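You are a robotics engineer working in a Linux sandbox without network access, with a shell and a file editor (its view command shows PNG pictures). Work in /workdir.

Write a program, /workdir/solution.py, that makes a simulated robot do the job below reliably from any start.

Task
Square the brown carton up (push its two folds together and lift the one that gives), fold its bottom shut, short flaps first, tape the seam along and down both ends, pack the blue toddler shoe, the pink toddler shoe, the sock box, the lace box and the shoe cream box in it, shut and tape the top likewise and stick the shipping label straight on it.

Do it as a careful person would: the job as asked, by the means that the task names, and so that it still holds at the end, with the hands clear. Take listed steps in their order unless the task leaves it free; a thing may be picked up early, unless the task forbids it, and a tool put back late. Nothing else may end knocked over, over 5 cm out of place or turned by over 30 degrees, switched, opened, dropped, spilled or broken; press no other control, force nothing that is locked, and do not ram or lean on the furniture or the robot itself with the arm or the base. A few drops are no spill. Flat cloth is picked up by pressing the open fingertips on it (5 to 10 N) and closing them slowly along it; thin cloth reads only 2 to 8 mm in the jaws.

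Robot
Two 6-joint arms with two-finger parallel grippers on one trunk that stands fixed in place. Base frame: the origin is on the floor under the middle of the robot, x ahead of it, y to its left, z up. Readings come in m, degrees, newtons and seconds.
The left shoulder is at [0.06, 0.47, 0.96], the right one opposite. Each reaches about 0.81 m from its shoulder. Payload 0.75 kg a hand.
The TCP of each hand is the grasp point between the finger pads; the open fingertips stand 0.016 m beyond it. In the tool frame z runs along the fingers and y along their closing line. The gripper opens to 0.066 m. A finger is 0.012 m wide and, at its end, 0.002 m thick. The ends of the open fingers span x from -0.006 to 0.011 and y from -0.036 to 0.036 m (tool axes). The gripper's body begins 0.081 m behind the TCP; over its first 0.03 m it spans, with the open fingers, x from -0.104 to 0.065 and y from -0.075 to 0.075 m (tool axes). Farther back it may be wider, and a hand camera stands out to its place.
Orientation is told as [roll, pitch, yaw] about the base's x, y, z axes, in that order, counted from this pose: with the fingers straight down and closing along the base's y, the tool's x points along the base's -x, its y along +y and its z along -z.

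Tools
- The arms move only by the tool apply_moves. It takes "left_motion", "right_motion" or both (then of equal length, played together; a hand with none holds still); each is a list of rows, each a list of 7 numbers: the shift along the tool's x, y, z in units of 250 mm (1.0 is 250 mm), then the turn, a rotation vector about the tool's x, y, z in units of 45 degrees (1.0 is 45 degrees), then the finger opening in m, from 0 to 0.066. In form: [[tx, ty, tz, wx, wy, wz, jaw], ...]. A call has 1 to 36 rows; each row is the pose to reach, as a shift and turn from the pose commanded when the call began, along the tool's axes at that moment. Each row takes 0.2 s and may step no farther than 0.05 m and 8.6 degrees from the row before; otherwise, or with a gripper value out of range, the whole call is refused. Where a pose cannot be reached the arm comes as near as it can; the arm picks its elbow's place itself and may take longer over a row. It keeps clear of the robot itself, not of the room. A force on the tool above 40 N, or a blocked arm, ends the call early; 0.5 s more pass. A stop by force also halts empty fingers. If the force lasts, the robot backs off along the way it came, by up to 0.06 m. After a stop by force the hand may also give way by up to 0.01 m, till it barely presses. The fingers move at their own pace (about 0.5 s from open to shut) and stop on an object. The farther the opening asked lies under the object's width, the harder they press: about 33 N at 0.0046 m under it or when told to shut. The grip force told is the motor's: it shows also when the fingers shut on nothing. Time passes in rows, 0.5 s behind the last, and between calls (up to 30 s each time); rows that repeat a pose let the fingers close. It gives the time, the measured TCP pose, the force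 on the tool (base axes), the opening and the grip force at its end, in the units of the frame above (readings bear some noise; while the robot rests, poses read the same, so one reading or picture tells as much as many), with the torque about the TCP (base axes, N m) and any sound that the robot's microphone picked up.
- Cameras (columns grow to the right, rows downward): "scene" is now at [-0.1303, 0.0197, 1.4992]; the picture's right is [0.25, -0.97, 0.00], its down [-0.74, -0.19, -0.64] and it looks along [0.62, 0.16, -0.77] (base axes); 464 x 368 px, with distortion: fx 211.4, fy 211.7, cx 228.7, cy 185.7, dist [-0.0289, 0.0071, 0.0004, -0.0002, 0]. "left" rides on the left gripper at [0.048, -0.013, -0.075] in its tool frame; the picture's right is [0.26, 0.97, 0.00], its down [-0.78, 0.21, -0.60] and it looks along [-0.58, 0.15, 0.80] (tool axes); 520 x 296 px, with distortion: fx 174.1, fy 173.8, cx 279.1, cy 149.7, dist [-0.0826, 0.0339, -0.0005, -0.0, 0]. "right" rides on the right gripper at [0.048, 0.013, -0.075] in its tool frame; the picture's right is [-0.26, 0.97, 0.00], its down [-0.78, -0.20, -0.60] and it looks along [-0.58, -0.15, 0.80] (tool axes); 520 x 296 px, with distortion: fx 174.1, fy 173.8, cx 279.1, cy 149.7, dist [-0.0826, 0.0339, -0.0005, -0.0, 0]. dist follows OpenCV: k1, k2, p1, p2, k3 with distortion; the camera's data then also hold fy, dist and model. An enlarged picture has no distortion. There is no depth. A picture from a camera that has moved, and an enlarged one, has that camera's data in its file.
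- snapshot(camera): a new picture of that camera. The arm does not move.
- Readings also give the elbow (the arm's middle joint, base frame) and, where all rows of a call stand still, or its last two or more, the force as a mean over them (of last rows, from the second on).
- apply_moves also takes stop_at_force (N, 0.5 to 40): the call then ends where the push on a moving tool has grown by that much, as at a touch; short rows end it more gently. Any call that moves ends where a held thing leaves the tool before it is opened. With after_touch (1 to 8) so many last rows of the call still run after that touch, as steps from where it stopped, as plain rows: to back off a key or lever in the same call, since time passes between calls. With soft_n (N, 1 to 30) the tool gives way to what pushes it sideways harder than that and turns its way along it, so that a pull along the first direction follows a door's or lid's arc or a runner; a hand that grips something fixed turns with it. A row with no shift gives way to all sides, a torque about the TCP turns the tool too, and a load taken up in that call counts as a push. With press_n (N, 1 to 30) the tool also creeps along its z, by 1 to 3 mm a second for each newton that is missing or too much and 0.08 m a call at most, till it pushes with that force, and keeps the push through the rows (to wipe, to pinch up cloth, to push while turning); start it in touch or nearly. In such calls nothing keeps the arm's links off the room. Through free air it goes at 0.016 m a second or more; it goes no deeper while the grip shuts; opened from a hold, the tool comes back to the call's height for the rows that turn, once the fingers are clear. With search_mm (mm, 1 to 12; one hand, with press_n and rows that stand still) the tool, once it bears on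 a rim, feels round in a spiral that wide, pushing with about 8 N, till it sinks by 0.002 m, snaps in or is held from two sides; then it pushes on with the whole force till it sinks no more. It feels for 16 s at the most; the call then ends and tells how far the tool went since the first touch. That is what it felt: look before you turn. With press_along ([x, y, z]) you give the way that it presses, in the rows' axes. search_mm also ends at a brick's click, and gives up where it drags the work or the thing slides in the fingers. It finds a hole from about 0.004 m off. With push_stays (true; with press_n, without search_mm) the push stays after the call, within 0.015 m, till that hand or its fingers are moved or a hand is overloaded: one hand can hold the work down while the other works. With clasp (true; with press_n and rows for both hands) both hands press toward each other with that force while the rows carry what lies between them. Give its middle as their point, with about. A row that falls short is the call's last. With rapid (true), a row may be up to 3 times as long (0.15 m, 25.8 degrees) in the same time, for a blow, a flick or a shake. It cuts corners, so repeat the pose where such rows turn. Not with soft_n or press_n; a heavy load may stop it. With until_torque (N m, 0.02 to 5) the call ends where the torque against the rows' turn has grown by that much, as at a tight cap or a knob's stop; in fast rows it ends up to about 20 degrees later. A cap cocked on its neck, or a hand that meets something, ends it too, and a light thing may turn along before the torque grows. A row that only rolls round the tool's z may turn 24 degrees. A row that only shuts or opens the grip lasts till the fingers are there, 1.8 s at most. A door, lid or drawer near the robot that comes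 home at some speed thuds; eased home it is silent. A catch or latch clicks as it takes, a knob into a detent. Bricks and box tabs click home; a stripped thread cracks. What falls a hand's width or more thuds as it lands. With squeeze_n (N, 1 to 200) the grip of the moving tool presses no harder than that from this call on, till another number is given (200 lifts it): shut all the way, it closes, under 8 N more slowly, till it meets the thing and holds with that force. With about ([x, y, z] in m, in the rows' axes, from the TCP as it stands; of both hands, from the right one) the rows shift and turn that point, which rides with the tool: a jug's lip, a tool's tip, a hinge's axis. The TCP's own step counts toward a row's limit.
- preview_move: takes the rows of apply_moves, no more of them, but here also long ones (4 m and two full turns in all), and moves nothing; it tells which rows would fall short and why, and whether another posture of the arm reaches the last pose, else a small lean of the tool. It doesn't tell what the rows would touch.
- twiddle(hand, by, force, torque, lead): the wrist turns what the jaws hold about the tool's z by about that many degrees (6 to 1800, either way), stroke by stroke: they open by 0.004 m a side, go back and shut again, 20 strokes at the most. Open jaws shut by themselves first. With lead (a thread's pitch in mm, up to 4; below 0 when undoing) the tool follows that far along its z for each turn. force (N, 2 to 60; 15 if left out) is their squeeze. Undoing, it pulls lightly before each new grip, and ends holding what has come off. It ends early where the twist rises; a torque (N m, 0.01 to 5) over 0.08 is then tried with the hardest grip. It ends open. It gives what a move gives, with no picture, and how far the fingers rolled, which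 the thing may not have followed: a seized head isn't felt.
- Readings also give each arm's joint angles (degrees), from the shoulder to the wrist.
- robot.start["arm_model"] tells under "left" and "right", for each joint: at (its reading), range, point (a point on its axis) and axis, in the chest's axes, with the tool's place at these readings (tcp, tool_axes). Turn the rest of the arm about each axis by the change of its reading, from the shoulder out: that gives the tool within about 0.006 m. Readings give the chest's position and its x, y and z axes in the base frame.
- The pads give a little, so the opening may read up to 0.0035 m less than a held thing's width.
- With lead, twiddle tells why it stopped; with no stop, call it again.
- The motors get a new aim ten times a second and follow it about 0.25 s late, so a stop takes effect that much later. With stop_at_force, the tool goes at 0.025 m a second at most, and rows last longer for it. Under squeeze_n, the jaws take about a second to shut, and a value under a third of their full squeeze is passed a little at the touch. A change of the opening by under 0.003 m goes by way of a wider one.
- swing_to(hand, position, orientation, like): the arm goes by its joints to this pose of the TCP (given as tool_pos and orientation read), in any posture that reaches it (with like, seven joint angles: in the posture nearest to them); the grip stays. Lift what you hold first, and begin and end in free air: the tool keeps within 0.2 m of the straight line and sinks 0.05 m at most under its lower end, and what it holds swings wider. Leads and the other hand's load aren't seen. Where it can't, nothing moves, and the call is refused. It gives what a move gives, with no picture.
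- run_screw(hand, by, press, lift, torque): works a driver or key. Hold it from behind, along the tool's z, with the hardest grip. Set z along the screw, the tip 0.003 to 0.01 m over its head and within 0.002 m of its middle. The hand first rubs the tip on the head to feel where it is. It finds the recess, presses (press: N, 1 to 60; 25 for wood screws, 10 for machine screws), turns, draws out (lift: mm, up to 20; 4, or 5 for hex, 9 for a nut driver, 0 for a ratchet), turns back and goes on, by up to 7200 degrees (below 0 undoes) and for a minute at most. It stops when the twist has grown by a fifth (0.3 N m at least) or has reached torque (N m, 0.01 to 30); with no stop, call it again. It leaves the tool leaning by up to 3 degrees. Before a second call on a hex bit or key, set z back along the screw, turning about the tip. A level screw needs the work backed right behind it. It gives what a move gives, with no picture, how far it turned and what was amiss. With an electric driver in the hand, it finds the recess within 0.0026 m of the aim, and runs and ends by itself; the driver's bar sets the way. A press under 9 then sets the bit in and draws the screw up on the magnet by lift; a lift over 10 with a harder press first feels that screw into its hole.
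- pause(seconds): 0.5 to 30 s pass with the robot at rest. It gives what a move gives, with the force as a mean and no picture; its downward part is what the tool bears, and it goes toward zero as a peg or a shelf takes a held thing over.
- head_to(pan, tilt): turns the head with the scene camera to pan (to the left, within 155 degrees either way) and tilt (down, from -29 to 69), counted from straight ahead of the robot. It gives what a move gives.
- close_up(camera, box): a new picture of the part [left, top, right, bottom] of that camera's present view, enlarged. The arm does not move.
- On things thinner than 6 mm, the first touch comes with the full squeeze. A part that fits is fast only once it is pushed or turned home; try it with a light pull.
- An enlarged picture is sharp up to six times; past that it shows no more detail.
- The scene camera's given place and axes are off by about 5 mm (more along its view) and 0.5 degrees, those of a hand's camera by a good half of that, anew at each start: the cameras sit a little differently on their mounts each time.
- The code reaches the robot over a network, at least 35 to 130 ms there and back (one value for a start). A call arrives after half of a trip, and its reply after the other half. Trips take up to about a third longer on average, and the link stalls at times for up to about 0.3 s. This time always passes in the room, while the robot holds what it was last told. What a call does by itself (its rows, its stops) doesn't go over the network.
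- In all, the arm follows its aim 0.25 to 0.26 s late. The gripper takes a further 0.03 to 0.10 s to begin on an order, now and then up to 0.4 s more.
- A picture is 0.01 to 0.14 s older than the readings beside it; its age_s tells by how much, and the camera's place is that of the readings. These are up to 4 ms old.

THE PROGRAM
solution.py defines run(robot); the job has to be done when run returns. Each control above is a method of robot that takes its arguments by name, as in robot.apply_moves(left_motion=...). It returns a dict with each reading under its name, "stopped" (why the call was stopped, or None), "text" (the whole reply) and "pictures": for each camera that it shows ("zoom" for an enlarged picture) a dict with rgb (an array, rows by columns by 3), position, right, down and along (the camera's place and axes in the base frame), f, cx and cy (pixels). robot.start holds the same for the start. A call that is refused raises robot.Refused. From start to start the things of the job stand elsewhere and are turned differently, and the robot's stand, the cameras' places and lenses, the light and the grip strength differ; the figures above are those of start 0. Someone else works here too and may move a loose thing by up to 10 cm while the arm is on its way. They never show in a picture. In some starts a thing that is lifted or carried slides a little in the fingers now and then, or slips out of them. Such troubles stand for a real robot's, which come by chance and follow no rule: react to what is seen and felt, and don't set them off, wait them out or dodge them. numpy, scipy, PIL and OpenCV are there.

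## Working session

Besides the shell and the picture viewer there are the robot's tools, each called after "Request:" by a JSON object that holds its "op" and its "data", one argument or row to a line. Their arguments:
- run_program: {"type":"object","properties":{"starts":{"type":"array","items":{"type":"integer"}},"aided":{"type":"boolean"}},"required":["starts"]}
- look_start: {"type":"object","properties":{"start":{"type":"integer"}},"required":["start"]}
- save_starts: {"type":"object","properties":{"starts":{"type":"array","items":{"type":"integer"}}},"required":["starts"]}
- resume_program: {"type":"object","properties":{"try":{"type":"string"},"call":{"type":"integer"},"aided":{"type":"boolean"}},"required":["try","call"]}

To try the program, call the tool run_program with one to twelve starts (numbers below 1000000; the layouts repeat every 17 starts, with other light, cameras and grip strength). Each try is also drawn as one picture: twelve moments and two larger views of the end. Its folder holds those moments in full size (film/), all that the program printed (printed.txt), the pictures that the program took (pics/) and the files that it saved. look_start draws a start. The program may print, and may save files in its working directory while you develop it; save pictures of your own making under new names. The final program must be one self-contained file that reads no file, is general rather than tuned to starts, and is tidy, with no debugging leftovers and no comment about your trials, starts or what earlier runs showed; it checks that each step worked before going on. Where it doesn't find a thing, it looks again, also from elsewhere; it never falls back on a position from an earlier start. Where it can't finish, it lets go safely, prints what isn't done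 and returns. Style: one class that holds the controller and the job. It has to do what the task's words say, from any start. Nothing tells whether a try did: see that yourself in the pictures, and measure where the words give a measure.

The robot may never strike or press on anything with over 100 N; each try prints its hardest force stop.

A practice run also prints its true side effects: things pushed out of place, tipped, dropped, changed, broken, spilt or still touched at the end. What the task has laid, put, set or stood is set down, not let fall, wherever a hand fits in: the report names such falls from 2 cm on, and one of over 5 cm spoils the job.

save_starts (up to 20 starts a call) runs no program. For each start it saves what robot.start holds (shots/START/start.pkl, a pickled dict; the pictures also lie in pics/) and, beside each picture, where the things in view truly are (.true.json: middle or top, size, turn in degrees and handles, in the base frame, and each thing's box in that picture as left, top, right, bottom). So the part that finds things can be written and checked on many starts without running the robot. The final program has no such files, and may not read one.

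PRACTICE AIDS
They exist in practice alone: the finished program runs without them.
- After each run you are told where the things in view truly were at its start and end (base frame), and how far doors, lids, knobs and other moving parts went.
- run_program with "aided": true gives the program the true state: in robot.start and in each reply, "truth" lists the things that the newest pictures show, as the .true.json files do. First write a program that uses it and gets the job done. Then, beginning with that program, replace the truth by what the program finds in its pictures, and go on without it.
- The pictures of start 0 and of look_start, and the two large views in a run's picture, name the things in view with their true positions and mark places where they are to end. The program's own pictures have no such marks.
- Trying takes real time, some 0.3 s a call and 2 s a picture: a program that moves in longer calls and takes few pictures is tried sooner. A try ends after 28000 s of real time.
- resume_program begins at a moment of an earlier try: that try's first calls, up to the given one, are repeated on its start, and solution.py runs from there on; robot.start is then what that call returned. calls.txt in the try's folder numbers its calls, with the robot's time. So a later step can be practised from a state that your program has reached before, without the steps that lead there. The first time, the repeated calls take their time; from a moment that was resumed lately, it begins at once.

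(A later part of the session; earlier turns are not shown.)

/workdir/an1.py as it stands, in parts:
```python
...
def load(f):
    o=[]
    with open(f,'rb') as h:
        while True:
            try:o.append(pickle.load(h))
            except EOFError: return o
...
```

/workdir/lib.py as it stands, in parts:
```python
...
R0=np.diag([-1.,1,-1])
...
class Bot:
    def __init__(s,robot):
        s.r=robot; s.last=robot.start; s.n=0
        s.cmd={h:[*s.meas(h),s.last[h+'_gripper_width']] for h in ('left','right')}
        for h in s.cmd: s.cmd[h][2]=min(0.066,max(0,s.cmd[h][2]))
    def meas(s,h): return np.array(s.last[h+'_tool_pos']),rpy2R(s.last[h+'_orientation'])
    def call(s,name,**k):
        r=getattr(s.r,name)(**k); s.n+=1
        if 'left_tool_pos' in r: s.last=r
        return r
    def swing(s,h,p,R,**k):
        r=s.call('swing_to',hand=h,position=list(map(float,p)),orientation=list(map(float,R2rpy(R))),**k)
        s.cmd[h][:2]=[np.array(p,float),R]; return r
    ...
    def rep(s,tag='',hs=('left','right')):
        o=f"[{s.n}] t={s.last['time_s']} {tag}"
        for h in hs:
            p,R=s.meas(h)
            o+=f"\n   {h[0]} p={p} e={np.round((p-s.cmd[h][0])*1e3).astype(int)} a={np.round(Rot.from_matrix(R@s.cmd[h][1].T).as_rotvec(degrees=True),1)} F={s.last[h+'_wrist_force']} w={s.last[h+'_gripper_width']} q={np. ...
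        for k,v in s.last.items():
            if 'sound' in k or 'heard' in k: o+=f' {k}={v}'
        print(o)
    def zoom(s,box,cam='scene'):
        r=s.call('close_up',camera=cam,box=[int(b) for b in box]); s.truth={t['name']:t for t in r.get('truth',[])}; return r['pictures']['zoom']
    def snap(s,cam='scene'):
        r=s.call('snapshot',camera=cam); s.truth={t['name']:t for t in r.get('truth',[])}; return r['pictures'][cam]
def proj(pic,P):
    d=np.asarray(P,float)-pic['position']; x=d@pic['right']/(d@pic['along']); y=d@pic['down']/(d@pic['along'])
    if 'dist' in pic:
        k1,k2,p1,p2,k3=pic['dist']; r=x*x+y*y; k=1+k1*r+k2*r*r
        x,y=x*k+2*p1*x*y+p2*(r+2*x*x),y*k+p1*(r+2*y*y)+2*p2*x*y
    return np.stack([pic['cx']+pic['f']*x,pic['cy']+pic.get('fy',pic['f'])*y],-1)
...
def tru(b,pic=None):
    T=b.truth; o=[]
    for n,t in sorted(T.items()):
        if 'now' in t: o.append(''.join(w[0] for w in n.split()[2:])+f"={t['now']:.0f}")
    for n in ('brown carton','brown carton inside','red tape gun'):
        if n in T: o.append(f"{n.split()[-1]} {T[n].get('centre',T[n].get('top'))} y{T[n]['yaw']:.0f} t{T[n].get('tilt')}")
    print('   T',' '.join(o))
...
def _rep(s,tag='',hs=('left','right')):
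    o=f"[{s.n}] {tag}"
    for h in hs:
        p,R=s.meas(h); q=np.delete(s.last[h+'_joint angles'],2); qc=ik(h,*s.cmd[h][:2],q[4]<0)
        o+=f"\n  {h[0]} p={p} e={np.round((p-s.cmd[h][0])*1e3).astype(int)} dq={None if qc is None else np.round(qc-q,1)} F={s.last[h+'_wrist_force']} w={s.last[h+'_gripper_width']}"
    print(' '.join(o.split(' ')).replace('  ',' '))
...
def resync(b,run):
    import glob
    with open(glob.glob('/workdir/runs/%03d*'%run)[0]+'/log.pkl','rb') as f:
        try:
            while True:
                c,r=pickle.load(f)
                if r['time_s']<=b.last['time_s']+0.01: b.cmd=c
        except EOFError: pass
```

View /workdir/pics/a.png

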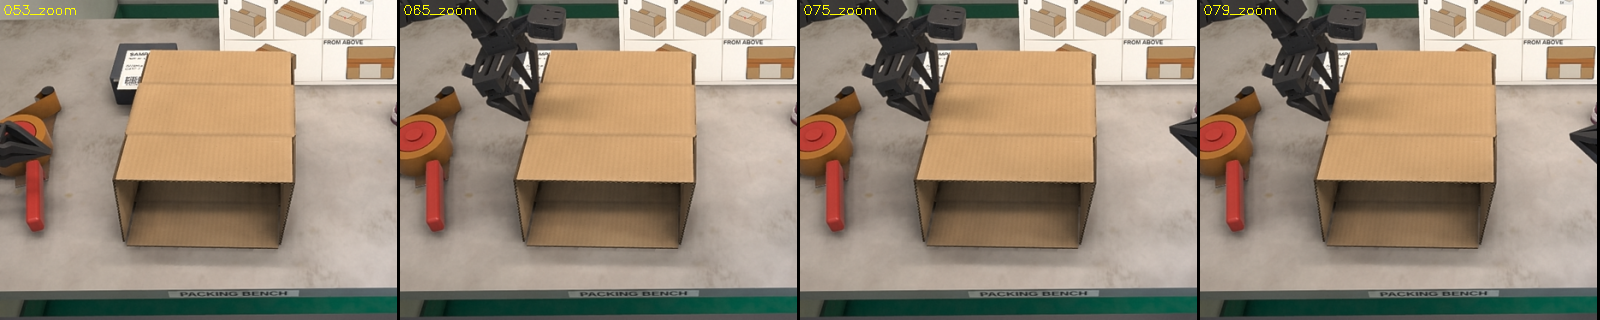

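```bash
cd /workdir
cat > base.py <<'E'
import cv2
import numpy as np
from scipy.optimize import least_squares
from scipy.spatial.transform import Rotation as Rot

X, Y, Z = np.eye(3)
DOWN = np.diag([-1.0, 1.0, -1.0])
HANDS = ("left", "right")
SIDE = {"left": 1, "right": -1}
LIMITS = np.array([[-175, 175], [-104, 70], [2, 178], [-175, 175], [-105, 126], [-175, 175.0]])
STIFFNESS = np.array([72, 300, 250, 70, 110, 20.0])
TABLE = 0.74


class Failure(Exception):
    """A step of the job did not work."""


def vec(*a):
    return np.array(a, float)


def unit(v):
    return np.asarray(v, float) / np.linalg.norm(v)


def turn(axis, degrees):
    return Rot.from_rotvec(unit(axis) * np.radians(degrees)).as_matrix()


def angle_between(a, b):
    return np.degrees(Rot.from_matrix(a.T @ b).magnitude())


def cs(degrees):
    return np.cos(np.radians(degrees)), np.sin(np.radians(degrees))


def frame(along, closing):
    """Tool axes with the fingers along one direction, closing as nearly as can be along another."""
    z = unit(along)
    y = unit(closing - z * (closing @ z))
    return np.column_stack([np.cross(y, z), y, z])


def tip(point, axes, jaw=None):
    """The tool pose that puts the fingertips' middle at a point."""
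    return np.asarray(point, float) - 0.016 * axes[:, 2], axes, jaw


def forward(hand, q):
    """Tool place, tool axes and each joint's (point, axis) at these joint angles."""
    g = SIDE[hand]
    p, axes, joints = vec(0.06, 0.47 * g, 0.96), np.eye(3), []
    links = (0 * X, vec(0.06, 0, 0.3), 0.2 * X, 0.1 * X, 0.1 * X, 0.1 * X)
    for a, axis, link in zip(q - vec(0, 0, 90, 0, 0, 0), (-g * Z, Y, Y, -g * X, Y, -g * X), links):
        joints.append((p, axes @ axis))
        axes = axes @ turn(axis, a)
        p = p + axes @ link
    return p, axes @ turn(Y, -90) @ DOWN, joints


def inverse(hand, p, axes):
    """The two wrist postures that reach a tool pose; none if it is too far."""
    g = SIDE[hand]
    w = p - 0.2 * axes[:, 2] - vec(0.06, 0.47 * g, 0.96)
    d = np.linalg.norm(w)
    if not 0.05 < d < 0.604:
        return []
    waist = np.degrees(np.arctan2(w[1], w[0]))
    upper = np.degrees(np.arccos(w[2] / d) - np.arccos((0.0036 + d * d) / (0.6119 * d)))
    fore = upper + 90 - np.degrees(np.arccos((0.1836 - d * d) / 0.18356))
    wrist = (turn(Z, waist) @ turn(Y, fore)).T @ axes @ DOWN @ turn(Y, 90)
    pitch = np.degrees(np.arccos(np.clip(wrist[0, 0], -1, 1)))
    return [vec(-g * waist, upper - 11.31, fore + 101.31 - upper,
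                -g * np.degrees(np.arctan2(s * wrist[1, 0], -s * wrist[2, 0])), s * pitch,
                -g * np.degrees(np.arctan2(s * wrist[0, 1], s * wrist[0, 2]))) for s in (1, -1)]


def margin(q):
    return min((q - LIMITS[:, 0]).min(), (LIMITS[:, 1] - q).min())


def nearest(hand, p, axes, q):
    """The posture for a tool pose that follows on from q, or None."""
    return min(inverse(hand, p, axes), key=lambda s: np.abs(s - q).sum(), default=None)


class Packer:
    def __init__(self, robot):
        self.robot = robot
        self.reading = robot.start
        self.aim = {h: self.measured(h) for h in HANDS}
        self.jaw = {h: 0.066 for h in HANDS}

    # ---- arms ----

    def call(self, name, **arguments):
        reply = getattr(self.robot, name)(**arguments)
        if "left_tool_pos" in reply:
            self.reading = reply
        return reply

    def measured(self, hand):
        axes = Rot.from_euler("xyz", self.reading[hand + "_orientation"], degrees=True).as_matrix()
        return np.array(self.reading[hand + "_tool_pos"]), axes @ DOWN

    def joints(self, hand):
        return np.delete(self.reading[hand + "_joint angles"], 2)

    def force(self, hand):
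        return np.array(self.reading[hand + "_wrist_force"])

    def width(self, hand):
        return self.reading[hand + "_gripper_width"]

    def pushing(self, hand, pose, force):
        """The aim at which the soft arm stays at a pose while it pushes with this force."""
        q = nearest(hand, pose[0], pose[1], self.joints(hand))
        p, _, joints = forward(hand, q)
        torque = vec(*[np.cross(axis, p - point) @ force for point, axis in joints])
        return (*forward(hand, q + np.degrees(torque / STIFFNESS))[:2], *pose[2:])

    def swing(self, hand, pose, flip=None):
        """Go by the joints to a pose in free air."""
        postures = inverse(hand, pose[0], pose[1])
        postures = [q for q in postures if margin(q) > 2 and flip in (None, q[4] < 0)]
        if not postures:
            raise Failure(f"the {hand} arm cannot reach {np.round(pose[0], 3)} {np.round(inverse(hand, pose[0], pose[1]))}")
        q = min(postures, key=lambda s: np.abs(s - self.joints(hand)).sum())
        if len(pose) > 2 and pose[2] not in (None, self.jaw[hand]):
            self.grip(hand, pose[2])
        reply = self.call("swing_to", hand=hand, position=pose[0].tolist(), like=np.insert(q, 2, 0).tolist(),
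                  orientation=Rot.from_matrix(pose[1] @ DOWN).as_euler("xyz", degrees=True).tolist())
        self.aim[hand] = pose[:2]
        if reply["stopped"]:
            self.aim = {h: self.measured(h) for h in HANDS}

    def grip(self, hand, jaw, **options):
        self.move(**{hand: (*self.aim[hand], jaw)}, **options)

    def move(self, left=None, right=None, step=0.03, spin=7.0, hold=0, **options):
        """Take one or both hands along straight lines through their poses; False if it was stopped."""
        ways = {h: w if isinstance(w, list) else [w] for h, w in zip(HANDS, (left, right)) if w is not None}
        rows = {h: [(*self.aim[h], self.jaw[h])] for h in ways}
        for i in range(max(map(len, ways.values()))):
            legs = {h: (rows[h][-1], (*w[min(i, len(w) - 1)], None)) for h, w in ways.items()}
            count = max(max(np.linalg.norm(b[0] - a[0]) / step, angle_between(a[1], b[1]) / spin)
                        for a, b in legs.values())
            for h, (a, b) in legs.items():
                twist = Rot.from_matrix(a[1].T @ b[1])
                for t in np.linspace(0, 1, int(count) + 2)[1:]:
                    rows[h].append((a[0] + t * (b[0] - a[0]), a[1] @ (twist ** t).as_matrix(),
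                                    a[2] if b[2] is None else b[2]))
        for h in ways:
            rows[h] = rows[h][1:] + rows[h][-1:] * hold
            q = self.joints(h)
            for p, axes, _ in rows[h]:
                before, q = q, nearest(h, p, axes, q)
                if q is None or margin(q) < 1 or np.abs(q - before).max() > 60:
                    raise Failure(f"the {h} arm cannot follow its way at {np.round(p, 3)} {np.round(before)} {q}")
        for first in range(0, max(map(len, rows.values())), 36):
            motions = {}
            for h in ways:
                part, (p0, axes0) = rows[h][first:first + 36], self.aim[h]
                motions[h + "_motion"] = [
                    np.r_[axes0.T @ (p - p0) / 0.25, Rot.from_matrix(axes0.T @ axes).as_rotvec(degrees=True) / 45,
                          jaw].tolist() for p, axes, jaw in part]
                self.aim[h], self.jaw[h] = part[-1][:2], part[-1][2]
            reply = self.call("apply_moves", **motions, **options)
            short = [h for h in HANDS if reply["stopped"] or any(k.startswith(h + " hand out of reach") for k in reply)]
            for h in short:
                self.aim[h] = self.measured(h)
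            if short:
                return False
        return True
E
cat > dev.py <<'E'
import sys,os,time,pickle,glob,json
import numpy as np, cv2
from base import *
from lib import proj,ray,onz,loadpic
np.set_printoptions(precision=3,suppress=True,linewidth=160)
class DevMix:
    n=0; truth={}
    def call(s,name,**k):
        r=super().call(name,**k); s.n+=1
        if r.get('truth'): s.truth={t['name']:t for t in r['truth']}
        if r.get('stopped'): print('STOP',s.n,r['stopped'][:90])
        for k,v in r.items():
            if 'reach' in k or 'sound' in k or 'hear' in k: print('!!',s.n,k[:20],v)
        if 'left_tool_pos' in r and not getattr(s.robot,'dry',0)==1:
            with open('state.pkl','ab') as f: pickle.dump((r['time_s'],{k:v for k,v in s.__dict__.items() if k not in('robot','reading','sc')},{k:v for k,v in r.items() if k not in('pictures',)}),f)
        return r
    def restore(s,run):
        for t,d,r in states(run):
            if t<=s.reading['time_s']+0.01: s.__dict__.update(d)
    def rep(s,tag='',hs=HANDS):
        o=f"[{s.n}] {tag}"
        for h in hs:
            p,R=s.measured(h)
            o+=f" {h[0]}{p} e{np.round((p-s.aim[h][0])*1e3).astype(int)} F{np.round(s.force(h)).astype(int)} w{s.width(h)}"
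        print(' '.join(o.split()))
    def tru(s,tag='',names=('brown carton','brown carton inside')):
        T=s.truth; o=[]
        for n,t in sorted(T.items()):
            if 'now' in t and abs(t['now'])>0.6: o.append(''.join(w[0] for w in n.split()[2:])+f"={t['now']:.0f}")
        for n in names:
            if n in T: o.append(f"{n.split()[-1]}{T[n].get('centre',T[n].get('top'))} y{T[n]['yaw']:.0f} t{T[n].get('tilt','')}")
        print(f'[{s.n}]',tag,' '.join(o))
    def snap(s,cam='scene'): return s.call('snapshot',camera=cam)['pictures'][cam]
    def at(s,P,size,cam='scene'):
        P=np.asarray(P,float)
        if cam=='scene':
            if not hasattr(s,'sc'): s.sc=s.snap()
            pic=s.sc; W,H=464,368
        else:
            p,R=s.measured(cam); g=SIDE[cam]
            pic=dict(position=p+R@vec(0.048,-0.013*g,-0.075),right=R@vec(0.26*g,0.97,0),down=R@vec(-0.78,0.21*g,-0.6),along=R@vec(-0.58,0.15*g,0.8),f=174.1,cx=279.1,cy=149.7); W,H=520,296
        u,v=proj(pic,P); w=min(size/2/np.linalg.norm(P-pic['position'])*pic['f'],W/2-1); h=w*H/W
        u=np.clip(u,w,W-w); v=np.clip(v,h,H-h)
        return s.call('close_up',camera=cam,box=[int(b) for b in (u-w,v-h,u+w,v+h)])['pictures']['zoom']
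class Dev(DevMix,Packer): pass
def states(run):
    o=[]
    with open(glob.glob('/workdir/runs/%03d*'%run)[0]+'/state.pkl','rb') as f:
        try:
            while True: o.append(pickle.load(f))
        except EOFError: return o
class Dry:
    dry=1
    class Refused(Exception): pass
    def __init__(s,start=14,reading=None):
        s.start=pickle.load(open(f'/workdir/shots/{start}/start.pkl','rb')); s.start.update(reading or {}); s.r=dict(s.start)
    def put(s,h,p,R,q):
        s.r=dict(s.r); s.r[h+'_tool_pos']=list(p); s.r[h+'_orientation']=Rot.from_matrix(R@DOWN).as_euler('xyz',degrees=True); s.r[h+'_joint angles']=np.insert(q,2,0)
    def swing_to(s,hand,position,orientation,like):
        q=np.delete(like,2); s.put(hand,*forward(hand,q)[:2],q); print('  swing',hand[0],q.astype(int)); return s.r
    def apply_moves(s,**k):
        for h in HANDS:
            if h+'_motion' in k:
                p0=np.array(s.r[h+'_tool_pos']); R0=Rot.from_euler('xyz',s.r[h+'_orientation'],degrees=True).as_matrix()@DOWN; q=np.delete(s.r[h+'_joint angles'],2)
                for w in np.array(k[h+'_motion']):
                    p=p0+R0@w[:3]*0.25; R=R0@Rot.from_rotvec(w[3:6]*45,degrees=True).as_matrix(); q=nearest(h,p,R,q)
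                s.put(h,p,R,q); s.r[h+'_gripper_width']=w[6]
        return s.r
    def pause(s,**k): return s.r
    head_to=pause
    def snapshot(s,camera): return {'pictures':s.start['pictures']}
    def close_up(s,camera,box): return {'pictures':{'zoom':s.start['pictures'][camera]}}
E
cat > solution.py <<'E'
import sys
sys.path.insert(0,'/workdir')
from dev import *
def run(robot):
    b=Dev(robot)
    C=vec(0.45,0.10,0.83)
    see=b.tru
    b.at(C,0.65)
    RL=frame(vec(0,-0.3,-1),X)
    b.swing('left',tip((0.477,0.33,1.0),RL,0.066))
    b.move(left=[tip((0.477,0.195,0.97),RL),tip((0.477,0.195,0.918),RL)])
    RR=frame(vec(0.6,0.5,-0.2),vec(-1,1,0))
    def arc(a,r=0.06): return tip(vec(0.421,-0.043,0.84)+r*vec(-cs(a)[0],cs(a)[1],0),RR,0)
    b.swing('right',tip((0.38,-0.18,0.98),RR,0),flip=True)
    for A in (45,90,135):
        b.move(right=[arc(a) for a in range(-15,A+1,15)],step=0.02); see(A)
        b.move(right=[arc(a) for a in range(A,-16,-15)],step=0.02); see('back')
    b.at(C,0.65)
    b.call('pause',seconds=10); see('wait')
    def arc(a,r=0.06): return tip(vec(0.418,0.07,0.92)+r*vec(-cs(a)[0],0,-cs(a)[1]),RR,0)
    b.move(right=tip((0.34,-0.08,0.97),RR,0))
    for A in (45,90,120):
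        b.move(right=[arc(a) for a in range(-30,A+1,15)],step=0.02); see(A)
        if A==120: b.at(C,0.65); b.call('pause',seconds=20); see('wait')
        b.move(right=[arc(a) for a in range(A,-31,-15)],step=0.02); see('back')
    b.at(C,0.65)
if __name__=='__main__': run(Dry())
E
python3 solution.py | tail -3
```

```text
[20] 120 
[22] wait 
[23] back 
```

Request:
{"op": "resume_program", "data": {
  "try": "015_start14",
  "call": 39,
  "aided": true
}}

```text
start 14: the program ran to its end; ended at 137 s after 24 calls; force stops 0; side effects: none; picture: runs/017_start14/film.png
truly, at the start (base frame, m): blue toddler shoe middle [0.444, -0.457, 0.781], turned 1.0 degrees; brown carton inside top [0.405, 0.13, 0.828], turned -90.0 degrees; pink toddler shoe middle [0.594, -0.331, 0.781], turned -108.0 degrees; sock box middle [0.459, -0.301, 0.756], turned 68.0 degrees; lace box middle [0.327, -0.352, 0.752], turned -81.0 degrees; shoe cream box middle [0.485, -0.392, 0.757], turned -89.0 degrees; shipping label middle [0.685, 0.235, 0.815], turned -90.0 degrees; brown carton back bottom flap middle [0.356, -0.04, 0.752], turned to 0.0 degrees (shut 90.0, open 0.0); brown carton front bottom flap middle [0.356, 0.13, 0.742], turned to 0.0 degrees (shut 90.0, open 0.0); brown carton right wall middle [0.455, -0.08, 0.745], turned to 2.0 degrees (shut 90.0, open 0.0); brown carton right bottom flap middle [0.36, -0.08, 0.745], turned to -0.0 degrees (shut 90.0, open 0.0); brown carton left bottom flap middle [0.36, 0.17, 0.749], turned to 0.0 degrees (shut 90.0, open 0.0); brown carton back wall middle [0.455, -0.04, 0.752], turned to 178.0 degrees (shut 90.0, open 0.0); brown carton left wall middle [0.455, 0.17, 0.749], turned to 2.0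 degrees (shut 90.0, open 0.0); brown carton back top flap middle [0.554, -0.04, 0.752], turned to 0.0 degrees (shut 90.0, open 0.0); brown carton front top flap middle [0.554, 0.13, 0.742], turned to 0.0 degrees (shut 90.0, open 0.0)
truly, at the end (base frame, m): brown carton middle [0.508, 0.194, 0.742], turned -95.0 degrees; blue toddler shoe middle [0.444, -0.457, 0.781], turned 1.0 degrees; brown carton inside top [0.459, 0.198, 0.828], turned -95.0 degrees; pink toddler shoe middle [0.594, -0.331, 0.781], turned -108.0 degrees; sock box middle [0.459, -0.301, 0.756], turned 68.0 degrees; lace box middle [0.327, -0.352, 0.752], turned -81.0 degrees; shoe cream box middle [0.485, -0.392, 0.757], turned -89.0 degrees; shipping label middle [0.685, 0.235, 0.824], turned -90.0 degrees; brown carton back bottom flap middle [0.397, 0.07, 0.85], turned to 0.6 degrees (shut 90.0, open 0.0); brown carton left wall middle [0.513, 0.253, 0.798], turned to 38.2 degrees (shut 90.0, open 0.0); brown carton right bottom flap middle [0.396, 0.01, 0.794], turned to -1.1 degrees (shut 90.0, open 0.0); brown carton left bottom flap middle [0.419, 0.262, 0.798], turned to 0.0 degrees (shut 90.0, open 0.0); brown carton back wall middle [0.496, 0.061, 0.851], turned to 141.8 degrees (shut 90.0, open 0.0); brown carton left top flap middle [0.608, 0.244, 0.798], turned to 0.5 degrees (shut 90.0, open 0.0); brown carton front bottom flap middle [0.41, 0.203, 0.742], turned to 0.1 degrees (shut 90.0, open 0.0); brown carton right wall middle [0.49, 0.002, 0.795], turned to 38.2 degrees (shut 90.0, open 0.0)
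truly, parts that move: brown carton back bottom flap turns from 90 (shut) to 0 (open) degrees: 0 at the start, 0 to 1.2 on the way, 0.6 at the end; brown carton front bottom flap turns from 90 (shut) to 0 (open) degrees: 0 at the start, 0 to 0.1 on the way, 0.1 at the end; brown carton right wall turns from 90 (shut) to 0 (open) degrees: 2 at the start, 2 to 84.1 on the way, 38.2 at the end; brown carton right bottom flap turns from 90 (shut) to 0 (open) degrees: -0 at the start, -1.1 to 1.5 on the way, -1.1 at the end; brown carton left bottom flap turns from 90 (shut) to 0 (open) degrees: 0 at the start, 0 to 0 on the way, 0 at the end; brown carton back wall turns from 90 (shut) to 0 (open) degrees: 178 at the start, 95.9 to 178 on the way, 141.8 at the end; brown carton left wall turns from 90 (shut) to 0 (open) degrees: 2 at the start, 2 to 84.1 on the way, 38.2 at the end; brown carton back top flap turns from 90 (shut) to 0 (open) degrees: 0 at the start, 0 to 0 on the way, 0 at the end
[7] 45 bw=106 lw=74 rbf=1 rw=74 carton[0.462, 0.133, 0.742] y-104 t0
[8] back bw=106 lw=74 rbf=1 rw=74 carton[0.462, 0.134, 0.742] y-104 t0
[9] 90 bw=108 lw=72 rbf=1 rw=72 carton[0.47, 0.162, 0.742] y-106 t0 inside[0.423, 0.175, 0.828] y-106 t
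[10] back bw=109 lw=71 rbf=1 rw=71 carton[0.47, 0.162, 0.742] y-106 t0 inside[0.422, 0.175, 0.828] y-106 t
[11] 135 bw=109 lw=71 rbf=1 rw=71 carton[0.472, 0.166, 0.742] y-105 t0 inside[0.424, 0.178, 0.828] y-105 t
[12] back bw=109 lw=71 rbf=1 rw=71 carton[0.472, 0.167, 0.742] y-105 t0 inside[0.424, 0.18, 0.828] y-105 t
[14] wait bw=110 lw=70 rbf=1 rw=70 carton[0.472, 0.167, 0.742] y-105 t0 inside[0.424, 0.18, 0.828] y-105 t
[16] 45 bbf=1 bw=140 lw=40 rw=40 carton[0.481, 0.176, 0.742] y-106 t0 inside[0.433, 0.189, 0.828] y-106 t
[17] back bw=134 lw=46 rw=46 carton[0.481, 0.175, 0.742] y-106 t0 inside[0.434, 0.189, 0.828] y-106 t
[18] 90 bbf=1 bw=147 lw=33 rw=33 carton[0.501, 0.19, 0.742] y-99 t0 inside[0.452, 0.198, 0.828] y-99 t
[19] back bbf=1 bw=139 lw=41 rw=41 carton[0.5, 0.19, 0.742] y-100 t0 inside[0.451, 0.198, 0.828] y-100 t
[20] 120 bw=145 lw=35 rbf=-1 rw=35 carton[0.512, 0.194, 0.742] y-94 t0 inside[0.462, 0.197, 0.828] y-94 t
[22] wait bw=145 lw=35 rbf=-1 rw=35 carton[0.512, 0.194, 0.742] y-94 t0 inside[0.463, 0.197, 0.828] y-94 t
[23] back bw=142 lw=38 rbf=-1 rw=38 carton[0.508, 0.194, 0.742] y-95 t0 inside[0.459, 0.198, 0.828] y-95 t
```

```bash
cd /workdir; python3 mont.py - 4 400 'g:pics/*zoom.png'
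```

```text
/workdir/runs/017_start14 4 (320, 1600, 3)
```

View /workdir/pics/a.png

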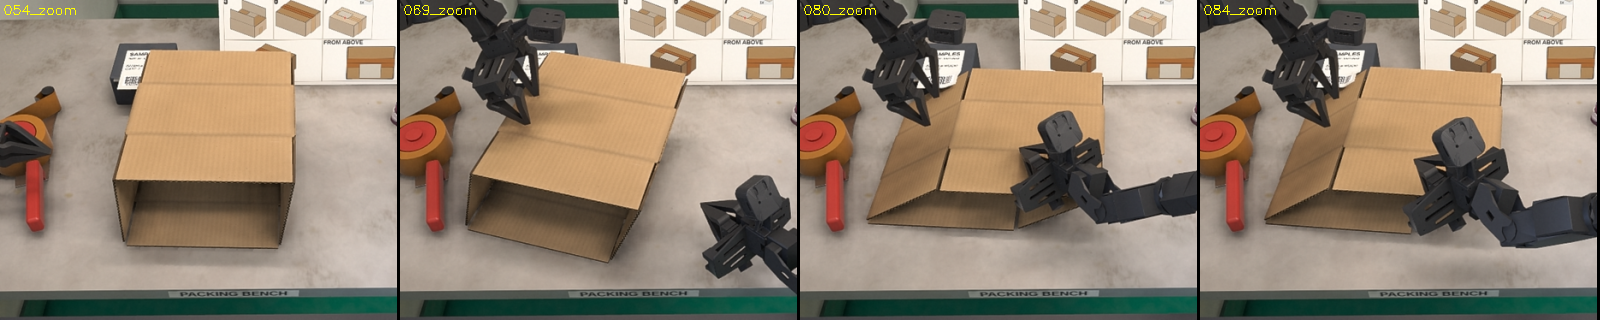

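```bash
cd /workdir; cat >> dev.py <<'E'
def true_carton(T):
    """middle, axes (length toward the left wall, front->back, bottom->top), rack angle"""
    g=lambda n:T.get('brown carton '+n)
    W={w:g(w+' wall') for w in ('left','right','back') if g(w+' wall')}
    phi=[180-t['now'] if w=='back' else t['now'] for w,t in W.items()]
    phi=phi[0] if phi else 90.
    c,s=cs(phi); d=vec(-c,s,0); n=vec(s,c,0)
    A=[];B=[]
    loc={'left':0.125*X,'right':-0.125*X,'back':0.085*d,'front':-0.085*d}; out={'left':n,'right':-n,'back':Y,'front':-Y}
    for w,t in W.items(): A.append(loc[w]+0.00175*out[w]);B.append(t['centre'])
    for w in loc:
        for e,sg in (('bottom',-1),('top',1)):
            t=g(f'{w} {e} flap')
            if t:
                a=loc[w]+0.00175*out[w]+sg*Z*(0.052 if w in('left','right') else 0.0555); ax=np.cross(sg*Z,-out[w])
                for k in (-0.08,0.08): A.append(a+k*ax); B.append(vec(*t['pivot'])+k*vec(*t['axis']))
    A=np.array(A);B=np.array(B)
    R=Rot.align_vectors(B-B.mean(0),A-A.mean(0))[0].as_matrix(); p=B.mean(0)-R@A.mean(0)
    return p,R,phi,np.abs(A@R.T+p-B).max()
def _tc(s,tag=''):
    try:
        p,R,phi,e=true_carton(s.truth)
        s.tru(f"{tag} c{p} yaw{np.degrees(np.arctan2(-R[0,0],R[1,0])):.0f} ax{np.round(R[:,2],2)}",()); return p,R
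    except Exception as e: print('no truth'); return vec(0.36,0.1,0.88),np.column_stack([Y,X,-Z])
DevMix.tc=_tc
E
cat > solution.py <<'E'
import sys
sys.path.insert(0,'/workdir')
from dev import *
def clasp(b,c,yaw,roll,pitch,half,F=0,jaw=0.06):
    o={}
    for h,g in SIDE.items():
        R=turn(Z,yaw)@turn(Y,roll)@frame(vec(0,-g*cs(pitch)[0],-cs(pitch)[1]),g*X)
        a=turn(Z,yaw)@Y*g
        o[h]=tip(c+a*(half+0.006*cs(pitch)[1]),R,jaw)
        if F: o[h]=b.pushing(h,o[h],-F*a)
    return o
def both(L): return {h:[o[h] for o in L] for h in HANDS}
def run(robot):
    b=Dev(robot)
    C=vec(0.4,0.10,0.87)
    def see(t): b.at(C,0.65); b.tc(t); b.rep()
    see('start')
    c=vec(0.463,0.084,0.835)
    o=clasp(b,c+0.12*Z,-2,0,40,0.17)
    for h in HANDS: b.swing(h,o[h],flip=False)
    b.move(**clasp(b,c,-2,0,40,0.16))
    b.move(**clasp(b,c,-2,0,40,0.1285,5),step=0.01); see('clasp')
    D=vec(0.36,0.1,0.95)
    b.move(**both([clasp(b,c+0.04*Z,-2,0,40,0.1285,5)]+[clasp(b,c+(D-c)*(0.5+0.5*t),0,90*t,40*(1-t),0.1285,5) for t in np.linspace(0,1,8)]),step=0.02,spin=5); see('turned')
    D[2]=0.895
    b.move(**clasp(b,D,0,90,0,0.1285,5),step=0.01); see('down')
    b.move(**clasp(b,D,0,90,0,0.16),step=0.01); see('free')
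    b.move(**clasp(b,D+0.13*Z,0,0,45,0.17)); see('up')
if __name__=='__main__': run(Dry())
E
python3 solution.py | tail -3
```

```text
[15] l[0.36 0.276 0.895] e[0 0 0] F[ 0 -1 0] w0.06 r[ 0.36 -0.076 0.895] e[0 0 0] F[-1 1 0] w0.06
no truth
[17] l[0.36 0.286 1.036] e[0 0 0] F[ 0 -1 0] w0.06 r[ 0.36 -0.086 1.036] e[0 0 0] F[-1 1 0] w0.06/workdir/dev.py:90: RuntimeWarning: Mean of empty slice.
  R=Rot.align_vectors(B-B.mean(0),A-A.mean(0))[0].as_matrix(); p=B.mean(0)-R@A.mean(0)
numpy/_core/_methods.py:144: RuntimeWarning: invalid value encountered in scalar divide
  ret = ret.dtype.type(ret / rcount)
```

Request:
{"op": "resume_program", "data": {
  "try": "015_start14",
  "call": 39,
  "aided": true
}}

```text
start 14: the program ran to its end; ended at 88 s after 17 calls; force stops 0; side effects: none; picture: runs/018_start14/film.png
truly, at the start (base frame, m): blue toddler shoe middle [0.444, -0.457, 0.781], turned 1.0 degrees; brown carton inside top [0.405, 0.13, 0.828], turned -90.0 degrees; pink toddler shoe middle [0.594, -0.331, 0.781], turned -108.0 degrees; sock box middle [0.459, -0.301, 0.756], turned 68.0 degrees; lace box middle [0.327, -0.352, 0.752], turned -81.0 degrees; shoe cream box middle [0.485, -0.392, 0.757], turned -89.0 degrees; shipping label middle [0.685, 0.235, 0.815], turned -90.0 degrees; brown carton back bottom flap middle [0.356, -0.04, 0.752], turned to 0.0 degrees (shut 90.0, open 0.0); brown carton front bottom flap middle [0.356, 0.13, 0.742], turned to 0.0 degrees (shut 90.0, open 0.0); brown carton right wall middle [0.455, -0.08, 0.745], turned to 2.0 degrees (shut 90.0, open 0.0); brown carton right bottom flap middle [0.36, -0.08, 0.745], turned to -0.0 degrees (shut 90.0, open 0.0); brown carton left bottom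 flap middle [0.36, 0.17, 0.749], turned to 0.0 degrees (shut 90.0, open 0.0); brown carton back wall middle [0.455, -0.04, 0.752], turned to 178.0 degrees (shut 90.0, open 0.0); brown carton left wall middle [0.455, 0.17, 0.749], turned to 2.0 degrees (shut 90.0, open 0.0); brown carton back top flap middle [0.554, -0.04, 0.752], turned to 0.0 degrees (shut 90.0, open 0.0); brown carton front top flap middle [0.554, 0.13, 0.742], turned to 0.0 degrees (shut 90.0, open 0.0)
truly, at the end (base frame, m): brown carton middle [0.353, 0.104, 0.742], turned -88.0 degrees; blue toddler shoe middle [0.444, -0.457, 0.781], turned 1.0 degrees; pink toddler shoe middle [0.594, -0.331, 0.781], turned -108.0 degrees; sock box middle [0.459, -0.301, 0.756], turned 68.0 degrees; lace box middle [0.327, -0.352, 0.752], turned -81.0 degrees; shoe cream box middle [0.485, -0.392, 0.757], turned -89.0 degrees; shipping label middle [0.685, 0.235, 0.815], turned -90.0 degrees; brown carton right wall middle [0.357, -0.032, 0.828], turned to 84.1 degrees (shut 90.0, open 0.0); brown carton back wall middle [0.353, 0.086, 0.915], turned to 95.9 degrees (shut 90.0, open 0.0); brown carton left wall middle [0.349, 0.222, 0.828], turned to 84.1 degrees (shut 90.0, open 0.0); brown carton right top flap middle [0.452, -0.029, 0.828], turned to -0.0 degrees (shut 90.0, open 0.0); brown carton right bottom flap middle [0.262, -0.034, 0.828], turned to 1.3 degrees (shut 90.0, open 0.0); brown carton back top flap middle [0.452, 0.089, 0.915], turned to 0.0 degrees (shut 90.0, open 0.0); brown carton back bottom flap middle [0.254, 0.083, 0.914], turned to 0.1 degrees (shut 90.0, open 0.0); brown carton left top flap middle [0.444, 0.224, 0.828], turned to 0.3 degrees (shut 90.0, open 0.0); brown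 carton left bottom flap middle [0.254, 0.219, 0.828], turned to 0.0 degrees (shut 90.0, open 0.0)
truly, parts that move: brown carton back bottom flap turns from 90 (shut) to 0 (open) degrees: 0 at the start, 0 to 0.1 on the way, 0.1 at the end; brown carton front bottom flap turns from 90 (shut) to 0 (open) degrees: 0 at the start, 0 to 0.1 on the way, 0.1 at the end; brown carton right wall turns from 90 (shut) to 0 (open) degrees: 2 at the start, 2 to 93.3 on the way, 84.1 at the end; brown carton right bottom flap turns from 90 (shut) to 0 (open) degrees: -0 at the start, -0 to 1.5 on the way, 1.3 at the end; brown carton left bottom flap turns from 90 (shut) to 0 (open) degrees: 0 at the start, 0 to 0 on the way, 0 at the end; brown carton back wall turns from 90 (shut) to 0 (open) degrees: 178 at the start, 86.7 to 178 on the way, 95.9 at the end; brown carton left wall turns from 90 (shut) to 0 (open) degrees: 2 at the start, 2 to 93.3 on the way, 84.1 at the end; brown carton back top flap turns from 90 (shut) to 0 (open) degrees: 0 at the start, 0 to 0 on the way, 0 at the end
[2] start c[0.473 0.084 0.828] yaw-2 ax[ 1.   -0.03 -0.  ] bw=96 lw=84 rbf=2 rw=84
[2] l[0.418 0.343 0.853] e[0 0 0] F[ 1 0 -1] w0.0 r[ 0.416 -0.255 0.853] e[0 0 0] F[-1 0 1] w0.05
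[9] clasp c[0.474 0.084 0.828] yaw-2 ax[ 1.   -0.04 -0.  ] bw=97 lw=83 rbf=2 rw=83
[9] l[0.459 0.225 0.839] e[-2 9 -8] F[-2 3 2] w0.0596 r[ 0.447 -0.058 0.835] e[ -1 -9 -13] F[-5 -6 1] w0.0601
[11] turned c[0.352 0.102 0.905] yaw1 ax[ 0.87  0.03 -0.49] bw=87 lw=93 rbf=1 rw=93
[11] l[0.356 0.241 0.941] e[ 1 3 -9] F[ 3 2 -5] w0.0598 r[ 0.356 -0.042 0.933] e[ 5 -4 -18] F[ 3 0 -3] w0.0598
[13] down c[0.359 0.103 0.85 ] yaw2 ax[ 0.99  0.03 -0.17] bw=90 lw=90 rbf=1 rw=90
[13] l[0.353 0.242 0.89 ] e[-3 4 -5] F[-3 3 3] w0.0596 r[ 0.35 -0.042 0.887] e[-2 -4 -9] F[-3 -4 3] w0.0601
[15] free c[0.353 0.096 0.828] yaw2 ax[1.   0.03 0.  ] bw=96 lw=84 rbf=1 rw=84
[15] l[0.356 0.275 0.891] e[-4 -1 -4] F[-2 0 2] w0.0596 r[ 0.357 -0.077 0.881] e[ -3 -1 -14] F[ 3 2 -4] w0.0601
[17] up c[0.353 0.095 0.828] yaw2 ax[ 1.    0.03 -0.  ] bw=96 lw=84 rbf=1 rw=84
[17] l[0.357 0.29 1.024] e[ -3 4 -13] F[-1 1 -2] w0.0596 r[ 0.36 -0.089 1.018] e[ 0 -3 -19] F[ 0 1 -2] w0.0601
```

```bash
cd /workdir; python3 mont.py - 5 330 'g:pics/0[6-9]*zoom.png'
```

```text
/workdir/runs/018_start14 5 (264, 1650, 3)
```

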